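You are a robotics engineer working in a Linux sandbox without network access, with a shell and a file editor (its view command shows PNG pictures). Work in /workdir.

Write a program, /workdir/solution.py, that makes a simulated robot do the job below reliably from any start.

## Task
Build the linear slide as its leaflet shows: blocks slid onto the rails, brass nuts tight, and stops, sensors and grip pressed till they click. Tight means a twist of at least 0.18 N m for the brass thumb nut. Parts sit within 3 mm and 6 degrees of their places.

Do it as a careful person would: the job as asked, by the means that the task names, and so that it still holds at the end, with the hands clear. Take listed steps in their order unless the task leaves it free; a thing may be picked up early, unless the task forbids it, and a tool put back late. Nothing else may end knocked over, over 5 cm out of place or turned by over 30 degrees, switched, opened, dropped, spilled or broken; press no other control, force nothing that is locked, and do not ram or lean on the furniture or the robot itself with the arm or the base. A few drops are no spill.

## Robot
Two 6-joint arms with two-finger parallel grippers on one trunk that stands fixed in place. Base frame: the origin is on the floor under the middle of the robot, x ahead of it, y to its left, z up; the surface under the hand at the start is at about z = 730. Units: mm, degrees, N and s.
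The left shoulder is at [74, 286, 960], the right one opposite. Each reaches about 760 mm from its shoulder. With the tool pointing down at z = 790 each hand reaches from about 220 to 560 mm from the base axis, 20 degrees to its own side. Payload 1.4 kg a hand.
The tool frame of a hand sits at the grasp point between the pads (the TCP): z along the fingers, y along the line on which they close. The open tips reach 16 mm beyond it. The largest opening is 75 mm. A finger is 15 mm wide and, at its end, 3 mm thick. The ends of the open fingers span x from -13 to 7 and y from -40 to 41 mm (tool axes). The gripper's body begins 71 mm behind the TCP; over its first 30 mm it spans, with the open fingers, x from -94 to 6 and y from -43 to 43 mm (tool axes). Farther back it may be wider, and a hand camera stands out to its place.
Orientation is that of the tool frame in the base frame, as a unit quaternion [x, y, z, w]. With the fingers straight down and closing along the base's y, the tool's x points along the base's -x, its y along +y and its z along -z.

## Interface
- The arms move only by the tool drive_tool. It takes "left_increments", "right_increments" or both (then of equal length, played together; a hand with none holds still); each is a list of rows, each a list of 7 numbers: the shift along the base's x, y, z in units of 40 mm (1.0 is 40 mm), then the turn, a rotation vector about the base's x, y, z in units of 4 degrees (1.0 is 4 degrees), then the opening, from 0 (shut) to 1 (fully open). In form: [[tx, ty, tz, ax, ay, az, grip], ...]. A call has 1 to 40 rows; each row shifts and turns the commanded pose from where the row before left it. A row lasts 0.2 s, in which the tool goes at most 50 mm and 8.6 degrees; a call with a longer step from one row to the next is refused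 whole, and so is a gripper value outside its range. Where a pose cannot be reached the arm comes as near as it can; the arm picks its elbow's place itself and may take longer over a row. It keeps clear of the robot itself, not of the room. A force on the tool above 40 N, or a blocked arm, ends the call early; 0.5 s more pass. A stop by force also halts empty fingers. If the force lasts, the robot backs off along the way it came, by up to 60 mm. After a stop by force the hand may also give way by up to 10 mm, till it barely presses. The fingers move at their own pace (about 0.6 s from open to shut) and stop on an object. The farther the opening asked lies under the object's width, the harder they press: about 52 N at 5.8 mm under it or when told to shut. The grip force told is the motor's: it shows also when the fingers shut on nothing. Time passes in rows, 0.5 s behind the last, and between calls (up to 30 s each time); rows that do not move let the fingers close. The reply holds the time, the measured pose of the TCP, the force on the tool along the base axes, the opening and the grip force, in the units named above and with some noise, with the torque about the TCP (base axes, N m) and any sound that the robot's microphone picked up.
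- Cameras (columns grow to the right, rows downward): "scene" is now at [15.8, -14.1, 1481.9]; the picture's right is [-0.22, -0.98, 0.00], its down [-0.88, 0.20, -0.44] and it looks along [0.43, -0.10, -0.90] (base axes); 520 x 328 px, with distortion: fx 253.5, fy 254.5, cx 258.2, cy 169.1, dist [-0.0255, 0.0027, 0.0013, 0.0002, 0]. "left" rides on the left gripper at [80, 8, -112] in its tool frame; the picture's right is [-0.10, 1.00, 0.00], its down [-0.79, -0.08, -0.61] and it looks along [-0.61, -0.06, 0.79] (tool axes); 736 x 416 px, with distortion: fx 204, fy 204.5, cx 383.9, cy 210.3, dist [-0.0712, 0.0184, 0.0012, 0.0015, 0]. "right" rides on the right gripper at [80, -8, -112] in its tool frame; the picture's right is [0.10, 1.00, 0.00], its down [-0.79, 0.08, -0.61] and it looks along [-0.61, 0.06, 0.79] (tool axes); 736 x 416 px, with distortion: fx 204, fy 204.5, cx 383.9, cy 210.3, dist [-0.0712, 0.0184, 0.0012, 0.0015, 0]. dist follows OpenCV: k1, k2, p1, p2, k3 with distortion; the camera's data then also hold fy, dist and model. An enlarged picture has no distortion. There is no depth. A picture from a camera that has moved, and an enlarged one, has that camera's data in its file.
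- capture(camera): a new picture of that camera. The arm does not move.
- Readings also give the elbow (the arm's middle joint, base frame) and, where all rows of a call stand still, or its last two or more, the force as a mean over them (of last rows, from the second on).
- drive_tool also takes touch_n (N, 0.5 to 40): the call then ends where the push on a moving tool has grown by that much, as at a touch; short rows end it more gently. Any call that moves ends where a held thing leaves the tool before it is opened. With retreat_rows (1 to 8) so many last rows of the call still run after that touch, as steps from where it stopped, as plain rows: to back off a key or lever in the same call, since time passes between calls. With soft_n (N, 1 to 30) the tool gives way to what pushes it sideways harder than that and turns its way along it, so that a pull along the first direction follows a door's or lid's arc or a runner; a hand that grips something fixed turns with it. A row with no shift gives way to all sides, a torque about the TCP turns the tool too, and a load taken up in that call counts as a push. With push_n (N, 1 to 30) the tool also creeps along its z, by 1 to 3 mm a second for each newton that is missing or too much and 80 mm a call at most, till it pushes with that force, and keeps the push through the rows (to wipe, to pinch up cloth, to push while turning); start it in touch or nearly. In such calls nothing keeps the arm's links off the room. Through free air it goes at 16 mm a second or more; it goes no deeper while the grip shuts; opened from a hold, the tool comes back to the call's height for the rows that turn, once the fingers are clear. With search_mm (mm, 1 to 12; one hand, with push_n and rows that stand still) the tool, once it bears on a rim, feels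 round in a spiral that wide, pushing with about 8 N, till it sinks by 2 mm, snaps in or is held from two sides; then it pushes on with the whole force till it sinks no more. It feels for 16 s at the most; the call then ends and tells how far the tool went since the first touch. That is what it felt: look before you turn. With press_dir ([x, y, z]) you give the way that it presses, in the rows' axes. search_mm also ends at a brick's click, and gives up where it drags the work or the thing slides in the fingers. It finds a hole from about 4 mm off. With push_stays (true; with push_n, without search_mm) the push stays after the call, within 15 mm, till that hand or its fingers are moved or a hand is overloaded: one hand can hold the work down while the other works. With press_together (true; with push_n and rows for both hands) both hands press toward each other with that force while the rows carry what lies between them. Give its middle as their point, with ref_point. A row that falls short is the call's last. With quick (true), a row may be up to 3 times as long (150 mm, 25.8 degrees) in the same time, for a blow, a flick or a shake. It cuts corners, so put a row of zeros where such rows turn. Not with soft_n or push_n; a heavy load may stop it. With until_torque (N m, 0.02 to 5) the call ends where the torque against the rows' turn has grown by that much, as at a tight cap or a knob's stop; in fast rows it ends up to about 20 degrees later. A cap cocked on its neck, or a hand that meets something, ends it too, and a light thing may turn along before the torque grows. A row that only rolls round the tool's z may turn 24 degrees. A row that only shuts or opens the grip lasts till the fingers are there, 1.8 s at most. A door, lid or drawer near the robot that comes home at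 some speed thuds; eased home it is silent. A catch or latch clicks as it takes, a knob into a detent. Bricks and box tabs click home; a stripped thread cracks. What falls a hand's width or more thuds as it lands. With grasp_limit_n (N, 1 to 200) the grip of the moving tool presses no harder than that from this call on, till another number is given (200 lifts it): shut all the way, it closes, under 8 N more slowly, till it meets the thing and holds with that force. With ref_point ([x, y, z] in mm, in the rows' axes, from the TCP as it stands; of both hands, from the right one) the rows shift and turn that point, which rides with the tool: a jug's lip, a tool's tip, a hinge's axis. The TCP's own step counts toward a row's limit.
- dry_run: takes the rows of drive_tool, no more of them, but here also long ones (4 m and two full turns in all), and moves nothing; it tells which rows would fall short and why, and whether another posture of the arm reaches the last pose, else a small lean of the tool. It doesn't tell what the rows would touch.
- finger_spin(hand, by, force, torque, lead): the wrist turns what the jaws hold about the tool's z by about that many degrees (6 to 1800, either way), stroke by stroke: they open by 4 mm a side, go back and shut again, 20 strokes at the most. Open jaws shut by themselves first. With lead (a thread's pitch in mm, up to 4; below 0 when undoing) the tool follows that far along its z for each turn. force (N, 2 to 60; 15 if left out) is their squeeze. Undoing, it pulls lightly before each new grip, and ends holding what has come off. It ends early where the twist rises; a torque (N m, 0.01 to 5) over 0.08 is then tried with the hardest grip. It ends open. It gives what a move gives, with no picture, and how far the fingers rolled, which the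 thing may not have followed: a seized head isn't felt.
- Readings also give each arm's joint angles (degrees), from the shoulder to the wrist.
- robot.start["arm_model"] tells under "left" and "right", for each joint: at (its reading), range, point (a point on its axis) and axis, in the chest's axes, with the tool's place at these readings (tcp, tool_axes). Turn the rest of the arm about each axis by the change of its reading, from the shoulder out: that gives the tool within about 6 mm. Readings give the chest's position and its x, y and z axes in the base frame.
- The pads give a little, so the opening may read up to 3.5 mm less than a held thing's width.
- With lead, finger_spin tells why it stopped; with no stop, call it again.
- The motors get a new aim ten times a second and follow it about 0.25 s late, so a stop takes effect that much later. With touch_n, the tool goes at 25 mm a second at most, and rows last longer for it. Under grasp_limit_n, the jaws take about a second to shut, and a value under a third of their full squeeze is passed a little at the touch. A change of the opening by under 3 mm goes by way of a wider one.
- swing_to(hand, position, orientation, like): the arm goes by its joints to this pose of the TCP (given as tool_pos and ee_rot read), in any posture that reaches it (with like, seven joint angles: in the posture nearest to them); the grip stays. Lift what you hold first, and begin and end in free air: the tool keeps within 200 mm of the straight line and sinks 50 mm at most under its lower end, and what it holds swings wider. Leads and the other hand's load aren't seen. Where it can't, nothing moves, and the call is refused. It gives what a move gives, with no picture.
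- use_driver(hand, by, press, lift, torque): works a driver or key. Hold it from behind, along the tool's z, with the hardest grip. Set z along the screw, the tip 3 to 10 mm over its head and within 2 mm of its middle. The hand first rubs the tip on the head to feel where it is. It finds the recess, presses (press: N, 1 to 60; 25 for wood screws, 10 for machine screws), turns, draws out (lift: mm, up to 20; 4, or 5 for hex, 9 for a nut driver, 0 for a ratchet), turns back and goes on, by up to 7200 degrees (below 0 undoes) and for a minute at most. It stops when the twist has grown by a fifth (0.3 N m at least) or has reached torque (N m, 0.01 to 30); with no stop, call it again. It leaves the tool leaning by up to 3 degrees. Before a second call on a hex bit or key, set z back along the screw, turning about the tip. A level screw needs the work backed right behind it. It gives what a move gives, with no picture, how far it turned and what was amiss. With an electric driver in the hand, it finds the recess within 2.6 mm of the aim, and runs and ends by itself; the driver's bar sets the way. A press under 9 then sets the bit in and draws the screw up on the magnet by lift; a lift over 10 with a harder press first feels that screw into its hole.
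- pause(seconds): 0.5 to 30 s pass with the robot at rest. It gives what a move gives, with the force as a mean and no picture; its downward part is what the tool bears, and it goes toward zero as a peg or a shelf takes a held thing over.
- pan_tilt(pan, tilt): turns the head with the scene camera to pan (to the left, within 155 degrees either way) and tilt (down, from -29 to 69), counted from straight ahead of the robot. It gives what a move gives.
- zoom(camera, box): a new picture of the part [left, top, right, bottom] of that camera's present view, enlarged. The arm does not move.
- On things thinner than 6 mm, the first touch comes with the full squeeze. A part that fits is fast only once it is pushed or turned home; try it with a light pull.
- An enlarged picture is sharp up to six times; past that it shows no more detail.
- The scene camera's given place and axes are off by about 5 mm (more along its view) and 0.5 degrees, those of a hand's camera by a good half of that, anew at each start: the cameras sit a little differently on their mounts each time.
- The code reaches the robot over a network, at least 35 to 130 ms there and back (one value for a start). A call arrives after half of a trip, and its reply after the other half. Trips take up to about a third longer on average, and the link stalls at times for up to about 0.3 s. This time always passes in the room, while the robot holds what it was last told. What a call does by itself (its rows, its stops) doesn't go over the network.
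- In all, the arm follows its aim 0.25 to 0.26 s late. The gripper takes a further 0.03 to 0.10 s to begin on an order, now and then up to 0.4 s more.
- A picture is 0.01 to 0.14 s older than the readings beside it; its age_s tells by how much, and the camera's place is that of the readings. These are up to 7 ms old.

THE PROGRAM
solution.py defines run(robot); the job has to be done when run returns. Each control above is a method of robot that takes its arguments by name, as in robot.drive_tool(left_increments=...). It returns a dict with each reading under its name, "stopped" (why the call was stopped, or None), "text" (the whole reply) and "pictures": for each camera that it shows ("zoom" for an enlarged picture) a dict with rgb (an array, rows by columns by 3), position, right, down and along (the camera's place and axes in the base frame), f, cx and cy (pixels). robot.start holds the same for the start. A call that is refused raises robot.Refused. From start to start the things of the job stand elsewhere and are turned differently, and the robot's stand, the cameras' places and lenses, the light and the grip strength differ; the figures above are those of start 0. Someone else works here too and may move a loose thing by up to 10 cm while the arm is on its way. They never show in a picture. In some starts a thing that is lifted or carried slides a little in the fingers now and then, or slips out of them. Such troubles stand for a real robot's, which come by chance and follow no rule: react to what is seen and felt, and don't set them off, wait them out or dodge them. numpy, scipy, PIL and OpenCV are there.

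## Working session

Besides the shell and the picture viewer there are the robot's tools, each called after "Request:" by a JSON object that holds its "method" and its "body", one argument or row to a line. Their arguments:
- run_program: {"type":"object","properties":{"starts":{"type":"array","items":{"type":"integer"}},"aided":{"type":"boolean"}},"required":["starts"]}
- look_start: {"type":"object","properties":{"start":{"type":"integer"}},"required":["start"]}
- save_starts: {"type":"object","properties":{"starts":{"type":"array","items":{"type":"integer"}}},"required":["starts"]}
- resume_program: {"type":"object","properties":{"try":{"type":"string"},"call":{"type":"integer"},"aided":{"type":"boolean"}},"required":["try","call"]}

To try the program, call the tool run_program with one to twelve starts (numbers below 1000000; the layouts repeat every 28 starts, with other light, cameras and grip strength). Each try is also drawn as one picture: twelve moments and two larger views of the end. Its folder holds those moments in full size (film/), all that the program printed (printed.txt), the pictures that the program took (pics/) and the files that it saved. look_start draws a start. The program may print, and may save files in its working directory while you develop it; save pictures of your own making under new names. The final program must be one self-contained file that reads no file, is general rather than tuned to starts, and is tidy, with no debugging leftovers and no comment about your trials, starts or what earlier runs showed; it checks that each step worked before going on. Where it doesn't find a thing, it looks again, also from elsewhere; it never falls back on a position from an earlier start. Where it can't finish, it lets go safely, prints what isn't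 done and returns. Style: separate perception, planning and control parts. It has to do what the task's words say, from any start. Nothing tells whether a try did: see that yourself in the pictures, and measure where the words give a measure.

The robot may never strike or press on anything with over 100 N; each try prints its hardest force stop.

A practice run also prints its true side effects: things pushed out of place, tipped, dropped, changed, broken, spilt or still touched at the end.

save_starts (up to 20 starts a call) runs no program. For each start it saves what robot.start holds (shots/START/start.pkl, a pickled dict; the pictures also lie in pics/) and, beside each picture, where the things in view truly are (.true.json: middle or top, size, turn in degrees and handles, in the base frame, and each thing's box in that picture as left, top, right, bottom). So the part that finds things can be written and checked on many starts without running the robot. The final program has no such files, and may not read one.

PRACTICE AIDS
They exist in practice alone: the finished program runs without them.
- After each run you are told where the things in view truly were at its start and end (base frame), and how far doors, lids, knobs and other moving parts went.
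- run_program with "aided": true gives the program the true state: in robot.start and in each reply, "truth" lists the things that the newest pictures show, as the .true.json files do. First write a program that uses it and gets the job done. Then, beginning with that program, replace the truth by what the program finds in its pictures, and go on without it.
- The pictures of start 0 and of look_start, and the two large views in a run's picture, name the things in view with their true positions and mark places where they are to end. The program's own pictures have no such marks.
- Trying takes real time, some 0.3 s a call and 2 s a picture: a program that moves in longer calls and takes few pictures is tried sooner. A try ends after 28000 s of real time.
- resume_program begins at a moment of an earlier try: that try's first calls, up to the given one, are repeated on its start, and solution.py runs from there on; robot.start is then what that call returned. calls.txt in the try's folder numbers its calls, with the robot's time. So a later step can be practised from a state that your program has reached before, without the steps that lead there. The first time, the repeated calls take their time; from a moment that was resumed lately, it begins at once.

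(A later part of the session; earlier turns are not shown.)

```bash
cd /workdir && cat src/p8_skills.py
```

```text
# ---------------------------------------------------------------------------------------------------
# Control: handling parts
# ---------------------------------------------------------------------------------------------------

NUT_OPENING = 36.0


def skew_of(offs):
    """The turn about the upright that squares a carriage whose blocks stand so far off their places."""
    return np.mean(offs[1] - offs[0]) / (2 * RAIL_Y)


class Hands:
    """The skills of the two arms. One arm works at a time while the other is parked."""

    def __init__(self, robot, world, eyes, ears):
        self.world, self.eyes, self.ears = world, eyes, ears
        self.arms = [Arm(robot, hand, ears) for hand in HANDS]
        self.planner, self.working = Planner(world, self.arms), self.arms[0]

    def park(self, arm):
        goal = pose((200, arm.side * 550, 1000), tool_rotation(arm.side * 30 * DEG))
        if apart(arm.pose, goal) > 60:
            arm.follow(self.planner.route(arm, goal, arm.width), pace=45, free=False)

    def travel(self, arm, goal, opening=None):
        if arm is not self.working:
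            self.park(self.working)
            self.working = arm
            arm.aim_anew()
        if opening is not None and arm.trunk_gaps(goal[None], arm.width)[0] < 40:
            arm.set_fingers(opening)
        arm.follow(self.planner.route(arm, goal, opening or 0), pace=28 if arm.held else 42, opening=opening)
        arm.aim_anew()

    def lift_off(self, arm, part):
        arm.glide(raised(arm.pose, max(part.top + 12 - apply(arm.pose, TIP)[2], 12)), free=False)

    def pick(self, leg):
        arm, part = leg.arm, leg.part
        part.pose = leg.start
        opening = self.planner.opening(arm, part.pose @ leg.grasp, leg.hold.width, part)
        rise = part.top - apply(part.pose @ leg.grasp, TIP)[2] + 6
        self.travel(arm, raised(part.pose @ leg.grasp, rise + 24), opening)
        for height, across, level in ((rise, 1.8, 4), (0, 1.0, 1.5)):
            blind = height == 0 and self.eyes.screened(arm, part)
            if not (blind or self.eyes.spot(arm, part)) or apart(part.pose, leg.start) > 12:
                raise Lost(part, "is not where it was seen")
            arm.settle(raised(part.pose @ leg.grasp, height), across, level)
        if not self.eyes.screened(arm, part) and self.eyes.spot(arm, part):
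            arm.settle(part.pose @ leg.grasp, 1.0, 1.8)
        arm.set_fingers(0)
        note(" closed", arm.width, leg.hold.width)  # dev
        if not max(leg.hold.width - (20 if leg.hold.rough else 5), 1.5) < arm.width < leg.hold.width + 2.5:
            arm.set_fingers(opening)
            self.lift_off(arm, part)
            raise Lost(part, "was not caught between the fingers")
        planned = inv(leg.grasp)
        offset = twist_between(pose(PINCH), inv(arm.pose) @ part.pose @ leg.grasp @ pose(PINCH))
        arm.held, arm.in_hand = part, motion_about(PINCH, offset * (1, 0, 1, 0, 1, 0)) @ planned
        arm.taken_from = part.pose
        self.world.misses.clear()
        if part.kind is BLOCK and any(part.distance(apply(rail.pose, rail.shape.corners)).min() < 0
                                      for rail in self.world.fitted(RAIL)):
            x = self.world.along(part)
            arm.glide(shifted(arm.pose, self.world.bed.pose[:3, 0] * (math.copysign(ENTRY_X + 6, x) - x)), free=False)
        elif self.world.ground(part.middle) == MAT_Z and self.planner.way_out(part).any():
            note("WAYOUT", self.planner.way_out(part))  # dev
            arm.glide(shifted(arm.pose, self.planner.way_out(part) + UP), pace=6.0, free=False)
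        arm.glide(raised(arm.pose, 28), free=False)

    def let_go(self, arm):
        part, arm.held = arm.held, None
        arm.set_fingers(self.planner.opening(arm, arm.pose, arm.width + 1, part))
        self.lift_off(arm, part)

    def offer(self, arm, mouth, bearings, fine=True):
        """Holds the part just over the pose that mouth() gives, so that it will sink right onto it."""
        part = arm.held

        def over(height):
            way = arm.sinking_way(arm.in_hand[:3, 3])
            return shifted(mouth(), way * height / way[2]) @ inv(arm.in_hand)

        def look():
            view = self.eyes.look(arm, mouth()[:3, 3], 90 + part.kind.size * 0.6)
            if not (bearings(arm, view) & self.eyes.see_held(arm, view)):
                view = self.eyes.look(arm)
                bearings(arm, view)
                self.eyes.see_held(arm, view)

        high = raised(mouth() @ inv(arm.in_hand), 20)
        if apart(arm.pose, high) < 25 and norm(twist_between(arm.pose, high)[3:]) < 20 * DEG:
            arm.glide(high, free=False)
        else:
            self.travel(arm, high)
        look()
        arm.glide(over(6))
        if not fine:
            return
        look()
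        reach, looked = part.kind.size * 0.3 * bool(part.kind.folds), 0
        for attempt in range(18):
            at = arm.in_hand[:3, 3]
            way, miss = arm.sinking_way(at), twist_between(part.pose, mouth())
            height, across = -miss[2], norm(miss[:3] - way * miss[2] / way[2])
            note(" offer", miss[:3], miss[3:] / DEG, "across %.2f" % across)  # dev
            if across > 6 or norm(miss[3:5]) * max(part.kind.size, 80) > 4.5:
                arm.glide(over(8), free=False)
            elif not 1.5 < height < 9:
                arm.trim(arm.shoulder_step(height - 4.5))
            elif across + abs(miss[5]) * reach > 0.45 + reach / 200 + attempt / 25:
                arm.trim(arm.wrist_step(miss, at, way, reach > 0))
            elif attempt > looked + 2:
                looked = attempt + 1
                look()
            else:
                break

    def set_down(self, arm, at, fine=False):
        """Puts the held part down on the level ground under a pose."""
        part = arm.held
        at = raised(at, self.world.ground(at[:3, 3]) - apply(at, part.shape.corners)[:, 2].min())
        self.offer(arm, lambda: at, self.eyes.see_slide, fine)
        arm.dip(part.pose[2, 3] - at[2, 3] + 2)
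        note(" down", twist_between(at, part.pose)[:3])  # dev
        self.let_go(arm)
        part.pose = settled(part, self.world)

    def insert(self, arm, seat, depth, bearings):
        """Lowers the held part by depth onto its pins or into its hole; seat() gives the pose in which it ends."""
        part, allowance = arm.held, np.zeros(3)

        def left():
            return part.pose[2, 3] - seat()[2, 3]

        def look():
            view = self.eyes.look(arm, part.pose[:3, 3], 90 + part.kind.size * 0.6)
            bearings(arm, view)
            self.eyes.see_held(arm, view)
            return twist_between(seat(), part.pose)

        for _ in range(5):
            self.offer(arm, lambda: shifted(seat(), depth * UP + allowance), bearings)
            self.ears.await_click()
            arm.dip(left() - depth + 5)
            if left() > depth - 1.5:
                arm.dip(8)
            if left() > depth - 1.5:
                # The part stands on the rim, which tells its distance along the line of sight.
                landing, sight = look()[:3], (part.pose - arm.pose @ arm.mount)[:3, 3]
                landing -= sight * np.clip(landing[2] - depth, 0, 0.7) / sight[2]
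                allowance[:2] = np.clip(allowance[:2] - 0.6 * np.clip(landing[:2], -2, 2), -1.5, 1.5)
                note(" landed", landing, allowance)  # dev
            for aside in ((0, 0), (0, 0), (-1.6, 0), (0, 1.3), (0, -1.3), (1.6, 0)):
                if left() < depth - 1.5:
                    break
                note(" rub", twist_between(raised(seat(), depth), part.pose)[:3] @ rot_z(heading_of(arm.pose)), aside)  # dev
                miss = twist_between(part.pose, shifted(seat(), rot_z(heading_of(arm.pose))[:, :2] @ aside))
                arm.trim(arm.wrist_step(miss, arm.in_hand[:3, 3], UP, bool(part.kind.folds)), loaded=True)
            if 0 < left() < depth - 1.5:
                arm.glide(raised(arm.pose, -left() - 1), pace=6.0, free=False)
            if part.kind is NUT:
                self.turn(arm, part, arm.pose, 0, required(self.planner.stroke(part, arm), "start the nut")[2], 3)
            for wiggle in (0, 2):
                note(" sunk", twist_between(seat(), part.pose)[:3], wiggle)  # dev
                if self.ears.clicked or not 2 < left() < depth - 1.5:
                    break
                arm.press(6, wiggle * DEG)
            miss = look()
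            note(" in", miss[:3], miss[3:] / DEG)  # dev
            sunk = -4 < miss[2] < max(depth - 5, depth / 2)
            if self.ears.clicked or (sunk and norm(miss[:2]) < 4.5 and tilt_of(part.pose) < 0.15):
                return
            arm.glide(raised(arm.pose, depth - miss[2] + 10), free=False)
        raise Lost(part, "does not go in")

    def click(self, arm):
        """Presses harder and harder until a click is heard."""
        for force in (10, 15, 20):
            if not self.ears.clicked:
                arm.press(force)
                note(" pressed", force, self.ears.clicked, apply(arm.pose, PINCH))  # dev

    def press_home(self, part, height):
        """Presses with the shut fingertips on a part that stands too high; tells whether it clicked."""
        top = np.r_[part.middle[:2], part.top + height]
        arm, tool = required(self.planner.toucher(top + 3 * UP, part), f"press on the {part.kind.name}")
        self.travel(arm, raised(tool, 18), 0)
        self.eyes.see_slide(arm, self.eyes.look(arm, top, 140))
        arm.settle(tool, 1.5, 2.5)
        self.ears.await_click()
        arm.dip(apply(arm.pose, TIP)[2] - top[2] + 1)
        self.click(arm)
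        self.lift_off(arm, part)
        return self.ears.clicked

    def push(self, part, shift, opening, depths, see, fine=False):
        """Pushes a part along with the fingertips; see(arm) looks where it is."""
        arm, tool = required(self.planner.pusher(part, shift, opening, depths), f"push the {part.kind.name}")
        behind, goal, way = inv(part.pose) @ tool, part.middle + shift, unit(shift)
        self.travel(arm, raised(tool, part.top + 15 - apply(tool, TIP)[2]), opening)
        for height, across, level in ((max(depths) + 3, 2, 4), (0, 1.5, 1.5)):
            if not (see(arm) or part.fitted):
                raise Lost(part, "is not where it was seen")
            arm.settle(raised(part.pose @ behind, height), across, level)

        def gap():
            """How far the fingers are from the part along the way; below 0 if they would be in it."""
            steps = np.arange(-100, 40, 0.5)
            level = raised(arm.pose, (part.pose @ behind - arm.pose)[2] @ (*TIP, 1))
            touch = part.gaps(np.array([shifted(level, way * step) for step in steps]), gripper_balls(round(arm.width)))
            return steps[np.argmax(touch < max(touch.min(), 0) + 0.01)]

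        arm.shove(part.pose @ behind, way * (max(gap(), 0) + (goal - part.middle) @ way))
        part.pose = shifted(part.pose, -way * min(gap(), 0))
        note(" pushed", goal - part.middle, "tip z", apply(arm.pose, TIP)[2] - part.pose[2, 3])  # dev
        for _ in range(12 if fine else 0):
            by = (goal - part.middle) @ way if see(arm) else 0
            if not 0.5 < by < 20:
                break
            by, before = by * 0.85, apply(arm.pose, TIP)
            arm.trim(arm.wrist_step(np.r_[way * by, 0, 0, 0], TIP, UP, False), loaded=True)
            part.pose = shifted(part.pose, way * max((apply(arm.pose, TIP) - before) @ way, 0))
        arm.glide(shifted(arm.pose, 6 * UP - 6 * way), free=False)
        self.lift_off(arm, part)
        if not (see(arm) or part.fitted):
            raise Lost(part, "did not go where it was pushed")

    def inspect_blocks(self):
        """Sees where all the blocks stand, from where the hand hides none of them."""
        middle = self.world.bed.middle
        arm, tool = required(self.planner.toucher(middle + 120 * UP, None, FULL_OPENING), "look over the blocks")
        self.travel(arm, tool, FULL_OPENING)
        for span in (220, 170):
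            self.eyes.see_runners(arm, self.eyes.look(arm, middle + 30 * UP, span))
        note(" blocks", [round(self.world.along(b), 1) for b in self.world.fitted(BLOCK)])  # dev

    def reach_carriage(self, arm, tool, opening):
        """Brings a hand down to a pose on the carriage; gives that pose as it turns out to be."""
        table = self.world.fitted(TABLE)[0]
        offset = shifted(tool, -table.middle)
        self.travel(arm, raised(tool, 35), opening)
        for height, across, level in ((18, 2, 4), (0, 1.0, 2)):
            self.eyes.nuts_off(arm)
            arm.settle(shifted(offset, table.middle + height * UP), across, level)
        return shifted(offset, table.middle)

    def square_carriage(self):
        """Twists a skew table, with the open fingers as a wrench, until the blocks on both rails stand abreast."""
        skew, angle = skew_of(self.eyes.nuts_off(self.working)), 0.0
        if abs(skew) < 1.2 * DEG:
            return
        table = self.world.fitted(TABLE)[0]
        arm, tool = required(self.planner.wrench(table), "square the carriage")
        note("wrench", arm.hand, -math.asin(tool[2, 0]) / DEG, heading_of(tool) / DEG)  # dev
        tool = self.reach_carriage(arm, tool, FULL_OPENING)
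        for _ in range(30):
            angle = math.copysign(max(angle * np.sign(skew), 7 * DEG) + DEG, skew)
            arm.glide(turned(tool, UP * angle, apply(tool, TIP)), pace=4.0, free=False)
            skew = skew_of(self.eyes.nuts_off(arm))
            note(" skew", angle / DEG, skew / DEG, twist_between(tool @ pose(TIP), arm.pose @ pose(TIP)) * (1, 1, 1, 57, 57, 57))  # dev
            clamped = abs(twist_between(tool, arm.pose)[5] - angle) > 5 * DEG
            if abs(skew) < 0.5 * DEG or abs(angle) > 20 * DEG or clamped:
                break
        arm.glide(tool, free=False)
        self.lift_off(arm, table)

    def walk_carriage(self):
        """Takes the carriage by its post and rocks it to the middle. Pushed straight, it would stick and then dart."""
        world, eyes = self.world, self.eyes
        handle, along = world.with_rider(world.fitted(TABLE)[0])[-1], world.bed.pose[:3, 0]
        hold = handle.kind.holds[0]
        arm, tool = required(self.planner.toucher(apply(handle.pose, hold.centre), handle, hold.width + 8),
                             "take the carriage")
        self.reach_carriage(arm, tool, hold.width + 10)
        arm.set_fingers(0)
        offs = eyes.nuts_off(arm)
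        force = 1.5
        for _ in range(50):
            left, worst = -(offs.max() + offs.min()) / 2, np.abs(offs).max()
            arm.rock(along * math.copysign(force, left), skew_of(offs))
            offs = eyes.nuts_off(arm)
            before, left = left, -(offs.max() + offs.min()) / 2
            note(" jog", force, before - left, left, 0)  # dev
            if (abs(left) < 0.4 and not 1 < np.abs(offs).max() < worst - 0.1) or force > 7:
                break
            slow = abs(before) - abs(left) < min(abs(left) / 2, 0.6 if force < 3.2 else 0.25)
            force = 1.0 if before * left < 0.2 else force + 0.5 * slow
        arm.set_fingers(hold.width + 10)
        self.lift_off(arm, handle)

    def centre_carriage(self, allowed):
        for limit in (allowed, 2.5, 2.8, 3.2):
            if np.abs(self.eyes.nuts_off(self.working)).max() < limit:
                return
            self.walk_carriage()
        raise Trouble("could not bring the carriage to the middle")

    def turn(self, arm, nut, tool, start, end, force=0.0):
        """Swings the tool round a nut between two clockwise angles from a pose, while it presses down."""
        arc = [turned(tool, -UP * angle, nut.middle) for angle in np.linspace(start, end, 25)[1:]]
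        arm.follow([arm.calibration.joints(T) for T in arc], 18, free=False, force=-UP * force)

    def reach_for(self, nut):
        """Brings a hand over a nut; gives the arm, its grasp at the start of a stroke, and the stroke's angle."""
        arm, tool, sweep = required(self.planner.stroke(nut), "turn the nut")
        note("strokes", arm.hand, -math.asin(tool[2, 0]) / DEG, heading_of(tool) / DEG, sweep / DEG)  # dev
        self.travel(arm, raised(tool, 22), NUT_OPENING)
        return arm, inv(nut.pose) @ tool, sweep

    def run_down(self, nut):
        """Turns a nut down to the table with a light grip."""
        arm, grasp, sweep = self.reach_for(nut)
        left = self.eyes.turn_left(arm, nut)
        while left > 45 * DEG:
            count = math.ceil(left / sweep)
            angle = left / count
            for _ in range(min(max(count - 2, 2), 5, count)):
                arm.settle(nut.pose @ grasp, 2.5, 2.5)
                arm.set_fingers(0, grasp_limit_n=15)
                self.turn(arm, nut, nut.pose @ grasp, 0, angle, 0.5)
                nut.pose = raised(nut.pose, -PITCH * angle / (2 * math.pi))
                arm.set_fingers(NUT_OPENING, grasp_limit_n=200)
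                self.turn(arm, nut, nut.pose @ grasp, angle, 0)
            before, left = left, self.eyes.turn_left(arm, nut)
            if left > before - angle / 2:
                break
        self.lift_off(arm, nut)
        required(left < 2 * math.pi, "run the nut down")

    def tighten(self, nut):
        """Turns a nut on in small steps with a firm grip until it is tight."""
        arm, grasp, sweep = self.reach_for(nut)
        most = 0.0
        for _ in range(math.ceil(500 * DEG / sweep)):
            self.eyes.turn_left(arm, nut)
            arm.settle(nut.pose @ grasp, 1.2, 1.8)
            arm.set_fingers(0, grasp_limit_n=200)
            angle, twist = 0.0, most
            while angle < sweep - 6 * DEG and most < TWIST_AIM and (most < TWIST_LEAST or twist > most - 0.04):
                step = (12 if twist < 0.14 else 5) * DEG
                self.turn(arm, nut, nut.pose @ grasp, angle, angle + step)
                angle, twist = angle + step, arm.twist() * (arm.width > 22)
                most = max(most, twist)
                note(" turned %.0f twist %.2f" % (angle / DEG, twist), arm.width, apply(arm.pose, PINCH) - nut.pose[:3, 3], arm.robot.last[arm.hand + "_grip_force"])  # dev
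            arm.set_fingers(NUT_OPENING)
            if most > TWIST_LEAST:
                break
            self.turn(arm, nut, nut.pose @ grasp, angle, 0)
        self.lift_off(arm, nut)
        required(most > TWIST_LEAST, "tighten the nut")
        nut.pose = raised(nut.pose, self.world.ground(nut.middle) - nut.pose[2, 3])

    def slacken(self, nut):
        """Undoes a nut by one stroke."""
        arm, grasp, sweep = self.reach_for(nut)
        angle = min(sweep, 100 * DEG)
        self.turn(arm, nut, raised(nut.pose @ grasp, 22), 0, angle)
        self.eyes.turn_left(arm, nut)
        arm.settle(turned(nut.pose @ grasp, -UP * angle, nut.middle), 1.2, 1.8)
        arm.set_fingers(0, grasp_limit_n=200)
        self.turn(arm, nut, nut.pose @ grasp, angle, 0)
        nut.pose = raised(nut.pose, PITCH * angle / (2 * math.pi))
        arm.set_fingers(NUT_OPENING)
        self.lift_off(arm, nut)

    def stand_clear(self):
        """After a trouble: lifts the hands from the work, and puts down what they hold."""
        for arm in self.arms:
            if arm.held is None and arm.opening < arm.width - 1.5:
                arm.set_fingers(arm.width + 7, grasp_limit_n=200)
            if apply(arm.pose, TIP)[2] < MAT_Z + 110:
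                ahead = 30 if arm.trunk_gaps(arm.pose[None], arm.width)[0] < 20 else 0
                with contextlib.suppress(Stopped):
                    arm.glide(shifted(arm.pose, (ahead, 0, 40)), pace=20, free=False)
            if arm.held is not None:
                self.set_down(arm, self.planner.resting_place(arm))
```

```bash
cd /workdir && cat src/p4_find.py
```

```text
# ---------------------------------------------------------------------------------------------------
# Perception: finding things
# ---------------------------------------------------------------------------------------------------

MAT_RGB = np.array([92.0, 108.0, 95.0])
ROBOT = Kind("robot", 1, "", 1, Shape().bulk(rectangle(330, 890, 792), rectangle(330, 890, 858)),
             [box(300, 876, 798, 853)] + [drum(49, 840, 1000, 60, a * 300) for a in SIGNS])


class Thing(Body):
    """A thing in the room. A part is fitted once it sits in its place in the slide."""

    def __init__(self, kind, at, score=1.0):
        super().__init__(kind.shape, at)
        self.kind, self.score, self.fitted = kind, score, False

    @property
    def middle(self):
        return apply(self.pose, self.kind.middle)

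    @property
    def top(self):
        return apply(self.pose, self.shape.corners)[:, 2].max()

    def covers(self, point):
        """Whether a point lies over or under the thing."""
        return self.distance(np.r_[point[:2], self.middle[2]]) < 0

    def gaps(self, tools, balls):
        """For each pose of a tool the least distance of its balls from the thing."""
        return (self.distance(apply_all(tools, balls[:, :3])) - balls[:, 3]).min(1)

    def distance(self, points):
        """Signed distance of points from the thing."""
        local = apply(inv(self.pose), points)
        nearest = np.inf
        for volume in self.kind.volumes:
            beyond = np.abs(local - volume[:3]) - volume[3:6]
            x, y, z = beyond[..., 0], beyond[..., 1], beyond[..., 2]
            flat = np.hypot(np.maximum(x, 0), np.maximum(y, 0)) + np.minimum(np.maximum(x, y), 0) - volume[6]
            nearest = np.minimum(nearest, np.hypot(np.maximum(flat, 0), np.maximum(z, 0))
                                 + np.minimum(np.maximum(flat, z), 0))
        return nearest


TRUNK = Thing(ROBOT, np.eye(4))


class World:
    """What is known of the room. It is stale once there is a sign that things have moved."""

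    def __init__(self):
        self.bed = self.holder = self.leaflet = self.outline = None
        self.parts, self.misses = [], []
        self.stale = False

    def things(self, *without):
        return [t for t in (self.bed, self.holder, self.leaflet, *self.parts) if t is not None and t not in without]

    def loose(self, kind=None):
        return [part for part in self.parts if not part.fitted and kind in (None, part.kind)]

    def fitted(self, kind=None):
        return [part for part in self.parts if part.fitted and kind in (None, part.kind)]

    def carriage(self):
        return [part for part in self.fitted() if part.kind in (BLOCK, TABLE, NUT, GRIP)]

    def along(self, part):
        """A part's place along the bed."""
        return apply(inv(self.bed.pose), part.middle)[0]

    def with_rider(self, part):
        """A block with its nut, or the table with its grip."""
        riders = self.fitted(NUT if part.kind is BLOCK else GRIP)
        return [part] + [rider for rider in riders if norm((rider.middle - part.middle)[:2]) < 10]

    def run_along(self, block, x, y=None):
        """Notes where on its rail a block stands."""
        y = apply(inv(self.bed.pose), block.middle)[1] if y is None else y
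        spot = apply(self.bed.pose, (x, math.copysign(np.clip(abs(y), RAIL_Y - 0.6, RAIL_Y + 0.6), y), 0))
        for part in self.with_rider(block):
            part.pose = shifted(part.pose, (spot - part.middle) * (1, 1, 0))

    def missing(self, kind):
        return kind.count - sum(thing.kind is kind for thing in self.things())

    def touched(self, part, margin):
        """Whether a part comes within a margin of another thing."""
        return any(thing.gaps(part.pose[None], part.kind.balls)[0] < margin for thing in self.things(part))

    def doubts(self, part):
        """How often a close look has lately failed to make out a part at this one's place."""
        return sum(norm(place - part.middle) < 25 for place in self.misses)

    def on_mat(self, point):
        """How far a point lies within the mat's outline."""
        return cv2.pointPolygonTest(self.outline, (float(point[0]), float(point[1])), True)

    def ground(self, point):
        """The height of the firm, flat surface at a place."""
        level = MAT_Z
        for thing in (self.bed, self.holder, *self.fitted(TABLE)):
            if thing is not None and thing.covers(point):
                level = max(level, thing.middle[2] + thing.kind.volumes[0][5])
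        return level


def locate_part(view, part, others, about, cov):
    """As locate. A long part fits fairly well anywhere along itself, so other places along it are tried too."""
    best = locate(view, [part], others, about, cov)
    for x in (36, -36, 12, -12, 24, -24, 48, -48, 60, -60) if part.kind in (RAIL, BAR) else ():
        if 0.4 < best.support < 0.92:
            shift = pose(part.pose[:3, 0] * x)
            fit = locate(view, [part.moved(shift)], others, about, cov)
            fit.motion = fit.motion @ shift
            best = fit if fit.good(best.support + 0.04) else best
    return best


def settled(part, world):
    """The resting pose into which a part that was let go will have tipped."""
    up, rests = part.pose[2, :3], []
    for rest in part.kind.rests:
        spins = [math.atan2(up[1], up[0]) - math.atan2(rest[2, 1], rest[2, 0])] if not part.kind.folds else (0, math.pi)
        rests += [rot_z(spin) @ rest[2, :3] for spin in spins]
    below = part.pose[:3, :3] @ max(rests, key=lambda rest: rest @ up)
    at = turned(part.pose, unit(np.cross(below, UP)) * math.acos(min(below[2], 1)), part.middle)
    return raised(at, world.ground(part.middle) - apply(at, part.shape.corners)[:, 2].min())


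def stitch(wide, tiles, box_, zoom):
    """One large view of a box of a wide view, from enlarged tiles of it."""
    size = (int((box_[2] - box_[0]) * zoom), int((box_[3] - box_[1]) * zoom))
    focal, centre = wide.focal[0] * zoom, (wide.centre - box_[:2]) * zoom
    grid = np.stack(np.meshgrid(np.arange(size[0]), np.arange(size[1])), -1).astype(np.float32)
    rays = np.dstack([(grid - centre) / focal, np.ones(size[::-1])]) * 1000
    coarse = cv2.remap(wide.rgb, wide.pixels(rays).astype(np.float32), None, cv2.INTER_LINEAR).astype(np.float32)
    total, weight = coarse * 1e-3, np.full(size[::-1], 1e-3, np.float32)
    to_rays = np.linalg.inv([[focal, 0, centre[0]], [0, focal, centre[1]], [0, 0, 1]])
    for tile in tiles:
        lens = np.array([[tile.focal[0], 0, tile.centre[0]], [0, tile.focal[1], tile.centre[1]], [0, 0, 1]])
        warp = lens @ tile.told[:3, :3].T @ wide.told[:3, :3] @ to_rays
        ramps = [np.minimum(np.arange(n), np.arange(n)[::-1]).clip(1, 20) - 1.0 for n in (tile.height, tile.width)]
        image, share = (cv2.warpPerspective(a.astype(np.float32), warp, size, flags=mode | cv2.WARP_INVERSE_MAP)
                        for a, mode in ((tile.rgb, cv2.INTER_CUBIC), (np.outer(*ramps), cv2.INTER_LINEAR)))
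        if np.any(share > 0):
            total += image * share[..., None] * np.median(coarse[share > 0] / np.maximum(image[share > 0], 1))
            weight += share
    right, down, along, position = wide.told[:3].T
    return View({"rgb": np.clip(total / weight[..., None], 0, 255), "f": focal, "cx": centre[0], "cy": centre[1],
                 "right": right, "down": down, "along": along, "position": position})


def colour_masks(view):
    """Classes of colour, judged against the green mat so that light and colour cast do not matter."""
    image = cv2.GaussianBlur(view.rgb.astype(np.float32), (0, 0), 0.8) + 2
    r, g, b = np.moveaxis(image, 2, 0)
    greenish = (np.abs(g / np.sqrt(r * b) - 1.18) < 0.085) & (r < 1.42 * b) & (b < 1.42 * r) & (g > 55) & (g < 195)
    if greenish.mean() > 0.02:
        r, g, b = np.moveaxis(image * (MAT_RGB / np.median(image[greenish], 0)).astype(np.float32), 2, 0)
    level = (r + g + b) / MAT_RGB.sum()
    neutral = (g < 1.05 * b) & (b < 1.45 * r) & (r < 1.15 * g)
    return {"red": (r > 1.55 * g) & (r > 1.55 * b) & (g < 1.45 * b),
            "yellow": (g > 1.45 * b) & (r > 0.95 * g) & (r < 1.55 * g) & (g - b > 1.2 * (r - g)),
            "wood": (r > 1.17 * g) & (r < 1.6 * g) & (g > 1.2 * b) & (g - b < 1.6 * (r - g)),
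            "blue": (b > 1.6 * r) & (b > 1.3 * g),
            "green": (g > 1.45 * r) & (g > 1.35 * b),
            "steel": (level > 0.7) & (g < 1.1 * r) & (g < 1.08 * b) & (r < 1.12 * b) & (b < 1.3 * r),
            "light": (r > 1.25 * MAT_RGB[0]) & (g < 1.11 * r) & (r < 1.12 * b),
            "white": r > 1.75 * MAT_RGB[0],
            "dark": (level < 0.72) & (g < 1.06 * b) & (b < 1.45 * r) & (r < 1.3 * g) | (level < 0.4),
            "dim": neutral & (level < 1.0) | (level < 0.6),
            "grey": neutral & (level < 1.45) | (level < 0.6),
            "mat": (g > 1.08 * r) & (g > 1.06 * b) & (g < 1.45 * r) & (level > 0.5)}


def blobs(mask, least):
    """The pixels of each patch of a mask with at least so many of them, the largest first."""
    _, labels, stats, _ = cv2.connectedComponentsWithStats(mask.astype(np.uint8), connectivity=4)
    for i in np.argsort(-stats[1:, 4]) + 1:
        x, y, w, h, area = stats[i]
        if area >= least:
            yield np.argwhere(labels[y:y + h, x:x + w] == i)[:, ::-1] + (x, y)


def fill(image, pixels, value):
    hull = cv2.convexHull(np.round(np.clip(pixels, -3000, 5000) * 16).astype(np.int32))
    cv2.fillConvexPoly(image, hull, value, shift=4)


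def silhouette(view, body):
    image = np.zeros((view.height, view.width), np.uint8)
    for corners, _ in body.shape.patches:
        fill(image, view.project(apply(body.pose, corners)), 1)
    return cv2.dilate(image, np.ones((5, 5))) > 0


def coarse_spots(view):
    """The points of the mat's plane, or points far off, at every sixth pixel."""
    grid = np.stack(np.meshgrid(np.arange(0, view.width, 6), np.arange(0, view.height, 6)), -1) + 2.5
    rays, eye = unit(view.rays(grid)), view.pose[:3, 3]
    return (eye + rays * (MAT_Z - eye[2]) / np.minimum(rays[:, 2:], -0.03)).reshape(*grid.shape[:2], 3)


def hidden_by(view, bodies):
    """Where bodies, which may reach behind the camera, hide the mat."""
    spots = coarse_spots(view)
    hidden = np.zeros(spots.shape[:2], np.uint8)
    for body in bodies:
        back = inv(body.pose)
        hidden |= body.shape.hides(apply(back, view.pose[:3, 3]), apply(back, spots.reshape(-1, 3)),
                                   body.blur).reshape(hidden.shape)
    return cv2.resize(hidden * 255, None, fx=6, fy=6)[:view.height, :view.width] > 0


def mat_outline(view):
    """The mat's outline on the floor plan, from the large green patches of a view."""
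    mask = cv2.morphologyEx(colour_masks(view)["mat"].astype(np.uint8), cv2.MORPH_OPEN, np.ones((5, 5)))
    found = list(blobs(mask, 0.08 * max(mask.sum(), 2000)))
    if not found:
        return None
    spots = view.on_level(np.vstack(found)[::7], MAT_Z)[:, :2]
    under_robot = spots[spots[:, 0] < 215] - (70, 0)
    return cv2.convexHull(np.vstack([spots, under_robot]).astype(np.float32))


def over_mat(view, world, margin):
    """Where a view looks at the mat, at least a margin inside of its outline."""
    spots = coarse_spots(view)
    inside = np.array([[world.on_mat(spot) for spot in row] for row in spots], np.float32)
    return cv2.resize(inside, None, fx=6, fy=6)[:view.height, :view.width] > margin


def find_leaflet(view, world):
    """The leaflet's board, by the line on which the largest white patch over the mat stands."""
    over, masks = over_mat(view, world, 5), colour_masks(view)
    pale = (view.rgb[..., 2] > 1.3 * np.median(view.rgb[masks["mat"]][:, 2])) & ~masks["mat"]
    for pixels in blobs(pale & over, 0.04 * over.sum()):
        spots = view.on_level(pixels[::3], MAT_Z)[:, :2]
        spots = spots[np.argsort(spots[:, 0])]
        foot = spots[np.unique(np.round(spots[:, 1] / 4), return_index=True)[1]]
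        lines = [(a, unit(b - a)) for a, b in zip(foot, foot[25:])]
        near = [np.abs((foot - a) @ (d[1], -d[0])) < 3 for a, d in lines]
        if near and max(n.sum() for n in near) > 45:
            foot = foot[max(near, key=np.sum)]
            along, width = foot[0] - foot[-1], norm(foot[0] - foot[-1]) + 12
            shape = Shape().bulk(rectangle(width, 10, 0, y=2), rectangle(width, 10, 290, y=95))
            kind = Kind("leaflet", 1, "", 1, shape, [box(width, 200, 0, 90, y=100), box(width, 180, 90, 290, y=110)])
            return Thing(kind, flat_pose(*(foot[0] + foot[-1]) / 2, MAT_Z, math.atan2(along[1], along[0])))
    return None


def placed(view, world, kind, rest, yaw, pixel):
    """The resting pose whose middle shows at a pixel."""
    height, level = apply(rest, kind.middle)[2], MAT_Z
    if kind in PART_KINDS:
        for rise in (47.0, BED_TOP):
            spot = view.on_level([pixel], MAT_Z + rise + height)[0]
            if abs(world.ground(spot) - MAT_Z - rise) < 6:
                level = world.ground(spot)
                break
    if kind is STOP and rest[2, 2] > 0.9 and world.holder is not None:
        hanging = MAT_Z + HOLDER_TOP - PIN_LENGTH
        if world.holder.distance(view.on_level([pixel], hanging + height)[0] - 15 * UP) < 11:
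            level = hanging
    spot = view.on_level([pixel], level + height)[0]
    return flat_pose(spot[0], spot[1], level, yaw) @ rest


def other_way_up(view, world, part, others):
    """The pose of a part that, seen from close by, clearly lies otherwise than was thought; else None."""
    def fitted(at, cov):
        guess = Thing(kind, at)
        fit = locate(view, [guess], others, guess.middle, cov)
        return Thing(kind, fit.motion @ at, fit.support * fit.good(0, max(edges / 2, 25)))

    kind, pixel, resting = part.kind, view.project(part.middle), slack((2.5, 2.5, 1), (0.5, 0.5, 9))
    edges = edge_samples(view, [part], others)[2].sum()
    own = fitted(part.pose, resting).score
    least = max(own + 0.1, 0.86)
    if len(kind.rests) == 1 or least > 0.99:
        return None
    poses = [pose(R=rot_z(yaw)) @ rest for rest in kind.rests for yaw in kind.yaws(rest, 30)]
    rounds = [(poses, resting)]
    if own < 0.7 and world.doubts(part):
        # It may lean on something.
        tips = [rot(axis * 22 * DEG) for axis in circle(1, 0, count=5)]
        rounds.append(([kind.resting(tip @ at[:3, :3]) for at in poses for tip in tips], slack((2.5, 2.5, 2), 8)))
    for poses, cov in rounds:
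        best = max((fitted(placed(view, world, kind, at, 0, pixel), cov) for at in poses),
                   key=lambda rival: rival.score - 0.04 * (tilt_of(rival.pose) > 0.3))
        if best.score > least:
            return best.pose
    return None


class Finder:
    """Explains the coloured patches of a view by things that rest on the mat or on the bed."""

    def __init__(self, view, world, known, screens=()):
        self.view, self.world, self.masks = view, world, colour_masks(view)
        over = over_mat(view, world, 0)
        self.masks["light"] &= over | self.masks["white"]
        self.masks["steel"] &= over
        self.others = [TRUNK, *screens]
        self.unknown = hidden_by(view, self.others)
        for mask in self.masks.values():
            mask &= ~self.unknown
        for thing in known:
            if thing is world.leaflet:
                self._blank_out(thing)
            elif thing.in_view(view):
                self._account_for(thing)

    def _blank_out(self, leaflet):
        """Ignores the leaflet's paper, and its coloured pictures but for the strip before which a part may stand."""
        paper, pictures = (hidden_by(self.view, [Body(leaflet.shape, raised(leaflet.pose, rise))]) for rise in (0, 40))
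        for colour, mask in self.masks.items():
            mask &= ~(pictures if colour in ("red", "yellow", "blue", "green", "dark") else paper)
        self.unknown |= paper

    def _account_for(self, thing):
        covered = silhouette(self.view, thing)
        for colour in thing.kind.colours + GRIP.colours:
            self.masks[colour] &= ~covered
        if thing.kind is BED and covered.any():
            covered &= self.view.rgb[..., 1] < 1.5 * np.median(self.view.rgb[covered][:, 1])
        for colour in RAIL.colours:
            self.masks[colour] &= ~covered
        if thing.kind.size < 100:
            self.unknown |= covered
        self.others.append(thing)

    def find(self, wanted):
        """The best things of each kind, up to the numbers wanted. Clear cases are settled before doubtful ones."""
        found = []
        for least, colour in itertools.product((0.84, 0.66), dict.fromkeys(c for k in wanted for c in k.colours)):
            kinds = [kind for kind in wanted if colour in kind.colours]
            if any(sum(thing.kind is kind for thing in found) < wanted[kind] for kind in kinds):
                found += self._sweep(colour, kinds, least)
        found.sort(key=lambda thing: -thing.score)
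        return [thing for kind, count in wanted.items() for thing in [t for t in found if t.kind is kind][:count]]

    def _sweep(self, colour, kinds, least):
        """The things with at least this score that explain the patches of one colour."""
        world = self.world
        for pixels in itertools.islice(blobs(self.masks[colour], 20), 25):
            for _ in range(4):
                pixels = pixels[self.masks[colour][pixels[:, 1], pixels[:, 0]]]
                thing = self._explain(colour, pixels, kinds) if len(pixels) >= 20 else None
                if thing is None or thing.score < least or world.on_mat(thing.middle) < -30:
                    break
                if world.leaflet is not None and world.leaflet.distance(thing.middle) < 4:
                    break
                self._account_for(thing)
                if world.doubts(thing) < 4:
                    yield thing

    def _explain(self, colour, pixels, kinds):
        view = self.view
        pixel = pixels[np.argmin(np.sum((pixels - pixels.mean(0)) ** 2, 1))]
        spot = view.on_level([pixel], MAT_Z + 20)[0]
        if self.world.on_mat(spot) < -45:
            return None
        area = len(pixels) / view.scale_at(spot) ** 2
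        things = []
        for kind in kinds:
            if not 1.2 * kind.size < area < 3 * kind.size ** 2:
                continue
            for rest in kind.rests:
                guesses = []
                for yaw in self._yaws(kind, rest, pixels):
                    at = placed(view, self.world, kind, rest, yaw, pixel)
                    score, _, shift = self._match(colour, kind, at, 0.55)
                    guesses.append((score, placed(view, self.world, kind, rest, yaw, pixel + shift)))
                guesses.sort(key=lambda guess: -guess[0])
                things += [Thing(kind, at, score) for score, at in guesses[:2] if score > 0.3]
        floor = max([thing.score for thing in things], default=0) - 0.25
        things = [self._refined(colour, thing) for thing in things if thing.score > floor]
        return max(things, key=lambda thing: thing.score, default=None)

    def _yaws(self, kind, rest, pixels):
        if kind.size < 100:
            return kind.yaws(rest, 20)
        spots = self.view.on_level(cv2.convexHull(pixels.astype(np.int32)), MAT_Z + 12)[:, :2]
        return cv2.minAreaRect(spots.astype(np.float32))[2] * DEG + kind.yaws(rest, 90)

    def _match(self, colour, kind, at, reach):
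        """Agreement of a kind's colour pattern with the view, its share in sight, and its best shift in pixels."""
        view, middle = self.view, apply(at, kind.middle)
        size = kind.size * view.scale_at(middle)
        shrink = min(1.5, (50 if kind.size < 100 else 130) / size)
        half, pad = int(0.75 * size * shrink) + 5, int(reach * size * shrink)
        centre, to_camera = view.project(middle), inv(view.pose) @ at
        patches = [(apply(to_camera, corners), tint) for corners, tint in kind.shape.patches]
        paint = np.zeros((2 * half + 1,) * 2, np.uint8)
        for local, tint in sorted(patches, key=lambda patch: (patch[1] != 0, -norm(patch[0].mean(0)))):
            fill(paint, (view.pixels(local) - centre) * shrink + half, tint + 2)
        sure = cv2.erode((paint == 3).astype(np.float32), np.ones((3, 3)))
        ring = cv2.dilate((paint > 0).astype(np.float32), np.ones((7, 7))) * (paint == 0)
        other = cv2.erode((paint == 1).astype(np.float32), np.ones((2, 2)))
        pattern = (sure / (sure.sum() + 1) - 0.6 * ring / (ring.sum() + 1) - 0.4 * other / (other.sum() + 25))
        window = np.array([[shrink, 0, half + pad - centre[0] * shrink], [0, shrink, half + pad - centre[1] * shrink]])
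        x, y = np.clip(centre - (half + pad) / shrink - 2, 0, (view.width - 2, view.height - 2)).astype(int)
        crop = np.s_[y:y + int(2 * (half + pad) / shrink) + 6, x:x + int(2 * (half + pad) / shrink) + 6]
        window[:, 2] += (x * shrink, y * shrink)
        signs = np.where(self.masks[colour][crop], 1, self.unknown[crop] - 1.0).astype(np.float32)
        signs = cv2.warpAffine(signs, window, (2 * (half + pad) + 1,) * 2)
        _, score, _, (x, y) = cv2.minMaxLoc(cv2.matchTemplate(signs, pattern, cv2.TM_CCORR))
        known = signs[y:y + len(paint), x:x + len(paint)] != 0
        weight = max(np.abs(pattern)[known].sum(), 0.6 * np.abs(pattern).sum())
        return score / weight, sure[known].sum() / (sure.sum() + 1), np.array([x - pad, y - pad]) / shrink

    def _refined(self, colour, guess):
        kind, upright = guess.kind, tilt_of(guess.pose) < 0.1
        cov = slack((1.5 + kind.size / 60,) * 2 + (0,), (0, 0, 9 if kind.size < 100 else 2))
        fit = locate_part(self.view, guess, self.others, guess.middle, cov)
        if kind in (RAIL, BAR, TABLE) and fit.support < 0.93 and self.world.touched(guess, 8):
            # It may lie across the things that it is close to.
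            depth = np.r_[unit(guess.middle - self.view.pose[:3, 3]) * 15, 0, 0, 0]
            cov = cov + slack(0, (6, 6, 0)) + np.outer(depth, depth)
            screens = [other for other in self.others if other not in self.world.things()]
            propped = locate_part(self.view, guess, screens, guess.middle, cov)
            lowest = apply(propped.motion @ guess.pose, kind.shape.corners)[:, 2].min() - MAT_Z
            fit = propped if propped.support > fit.support + 0.06 and -4 < lowest < 60 else fit
        at = fit.motion @ guess.pose
        agreement, share, _ = self._match(colour, kind, at, 0)
        doubt = 0 if upright else {STOP: 0.0, GRIP: 0.2}.get(kind, 0.06)
        return Thing(kind, at, (agreement + fit.support) / 2 - doubt - max(0.65 - share, 0))


def bar_reads_forward(view, at):
    """Above 0 if the scale bar's figures, its darkest marks, lie on the side of its -y."""
    across = np.arange(-5.5, 5.6, 0.5)
    grid = np.stack(np.meshgrid(np.arange(-52, 52, 0.5), across, [14.0]), -1)[:, :, 0]
    face = cv2.remap(view.rgb, view.project(apply(at, grid)).astype(np.float32), None, cv2.INTER_LINEAR).mean(2)
    darkness = np.percentile(face, 90, axis=1) - np.percentile(face, 15, axis=1)
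    return -float(darkness @ np.sign(across) / (darkness.sum() + 1e-6))


def read_layout(view, world):
    """Finds the bed and the leaflet, and corrects the view's pose so that the bed lies flat."""
    world.leaflet = find_leaflet(view, world)
    beds = Finder(view, world, world.things()).find({BED: 1})
    if not beds:
        return False
    ways = [Thing(BED, beds[0].pose @ pose(R=rot_z(yaw))) for yaw in (0, math.pi)]
    fits = [locate(view, [bed], [], bed.middle, slack((4, 3, 7), (0.5, 0.5, 1))) for bed in ways]
    bed, fit = max(zip(ways, fits), key=lambda pair: pair[1].support)
    seen = fit.motion @ bed.pose
    world.bed = Thing(BED, flat_pose(seen[0, 3], seen[1, 3], MAT_Z, yaw_of(seen)))
    view.pose = world.bed.pose @ inv(seen) @ view.pose
    world.leaflet = find_leaflet(view, world)
    return True
```

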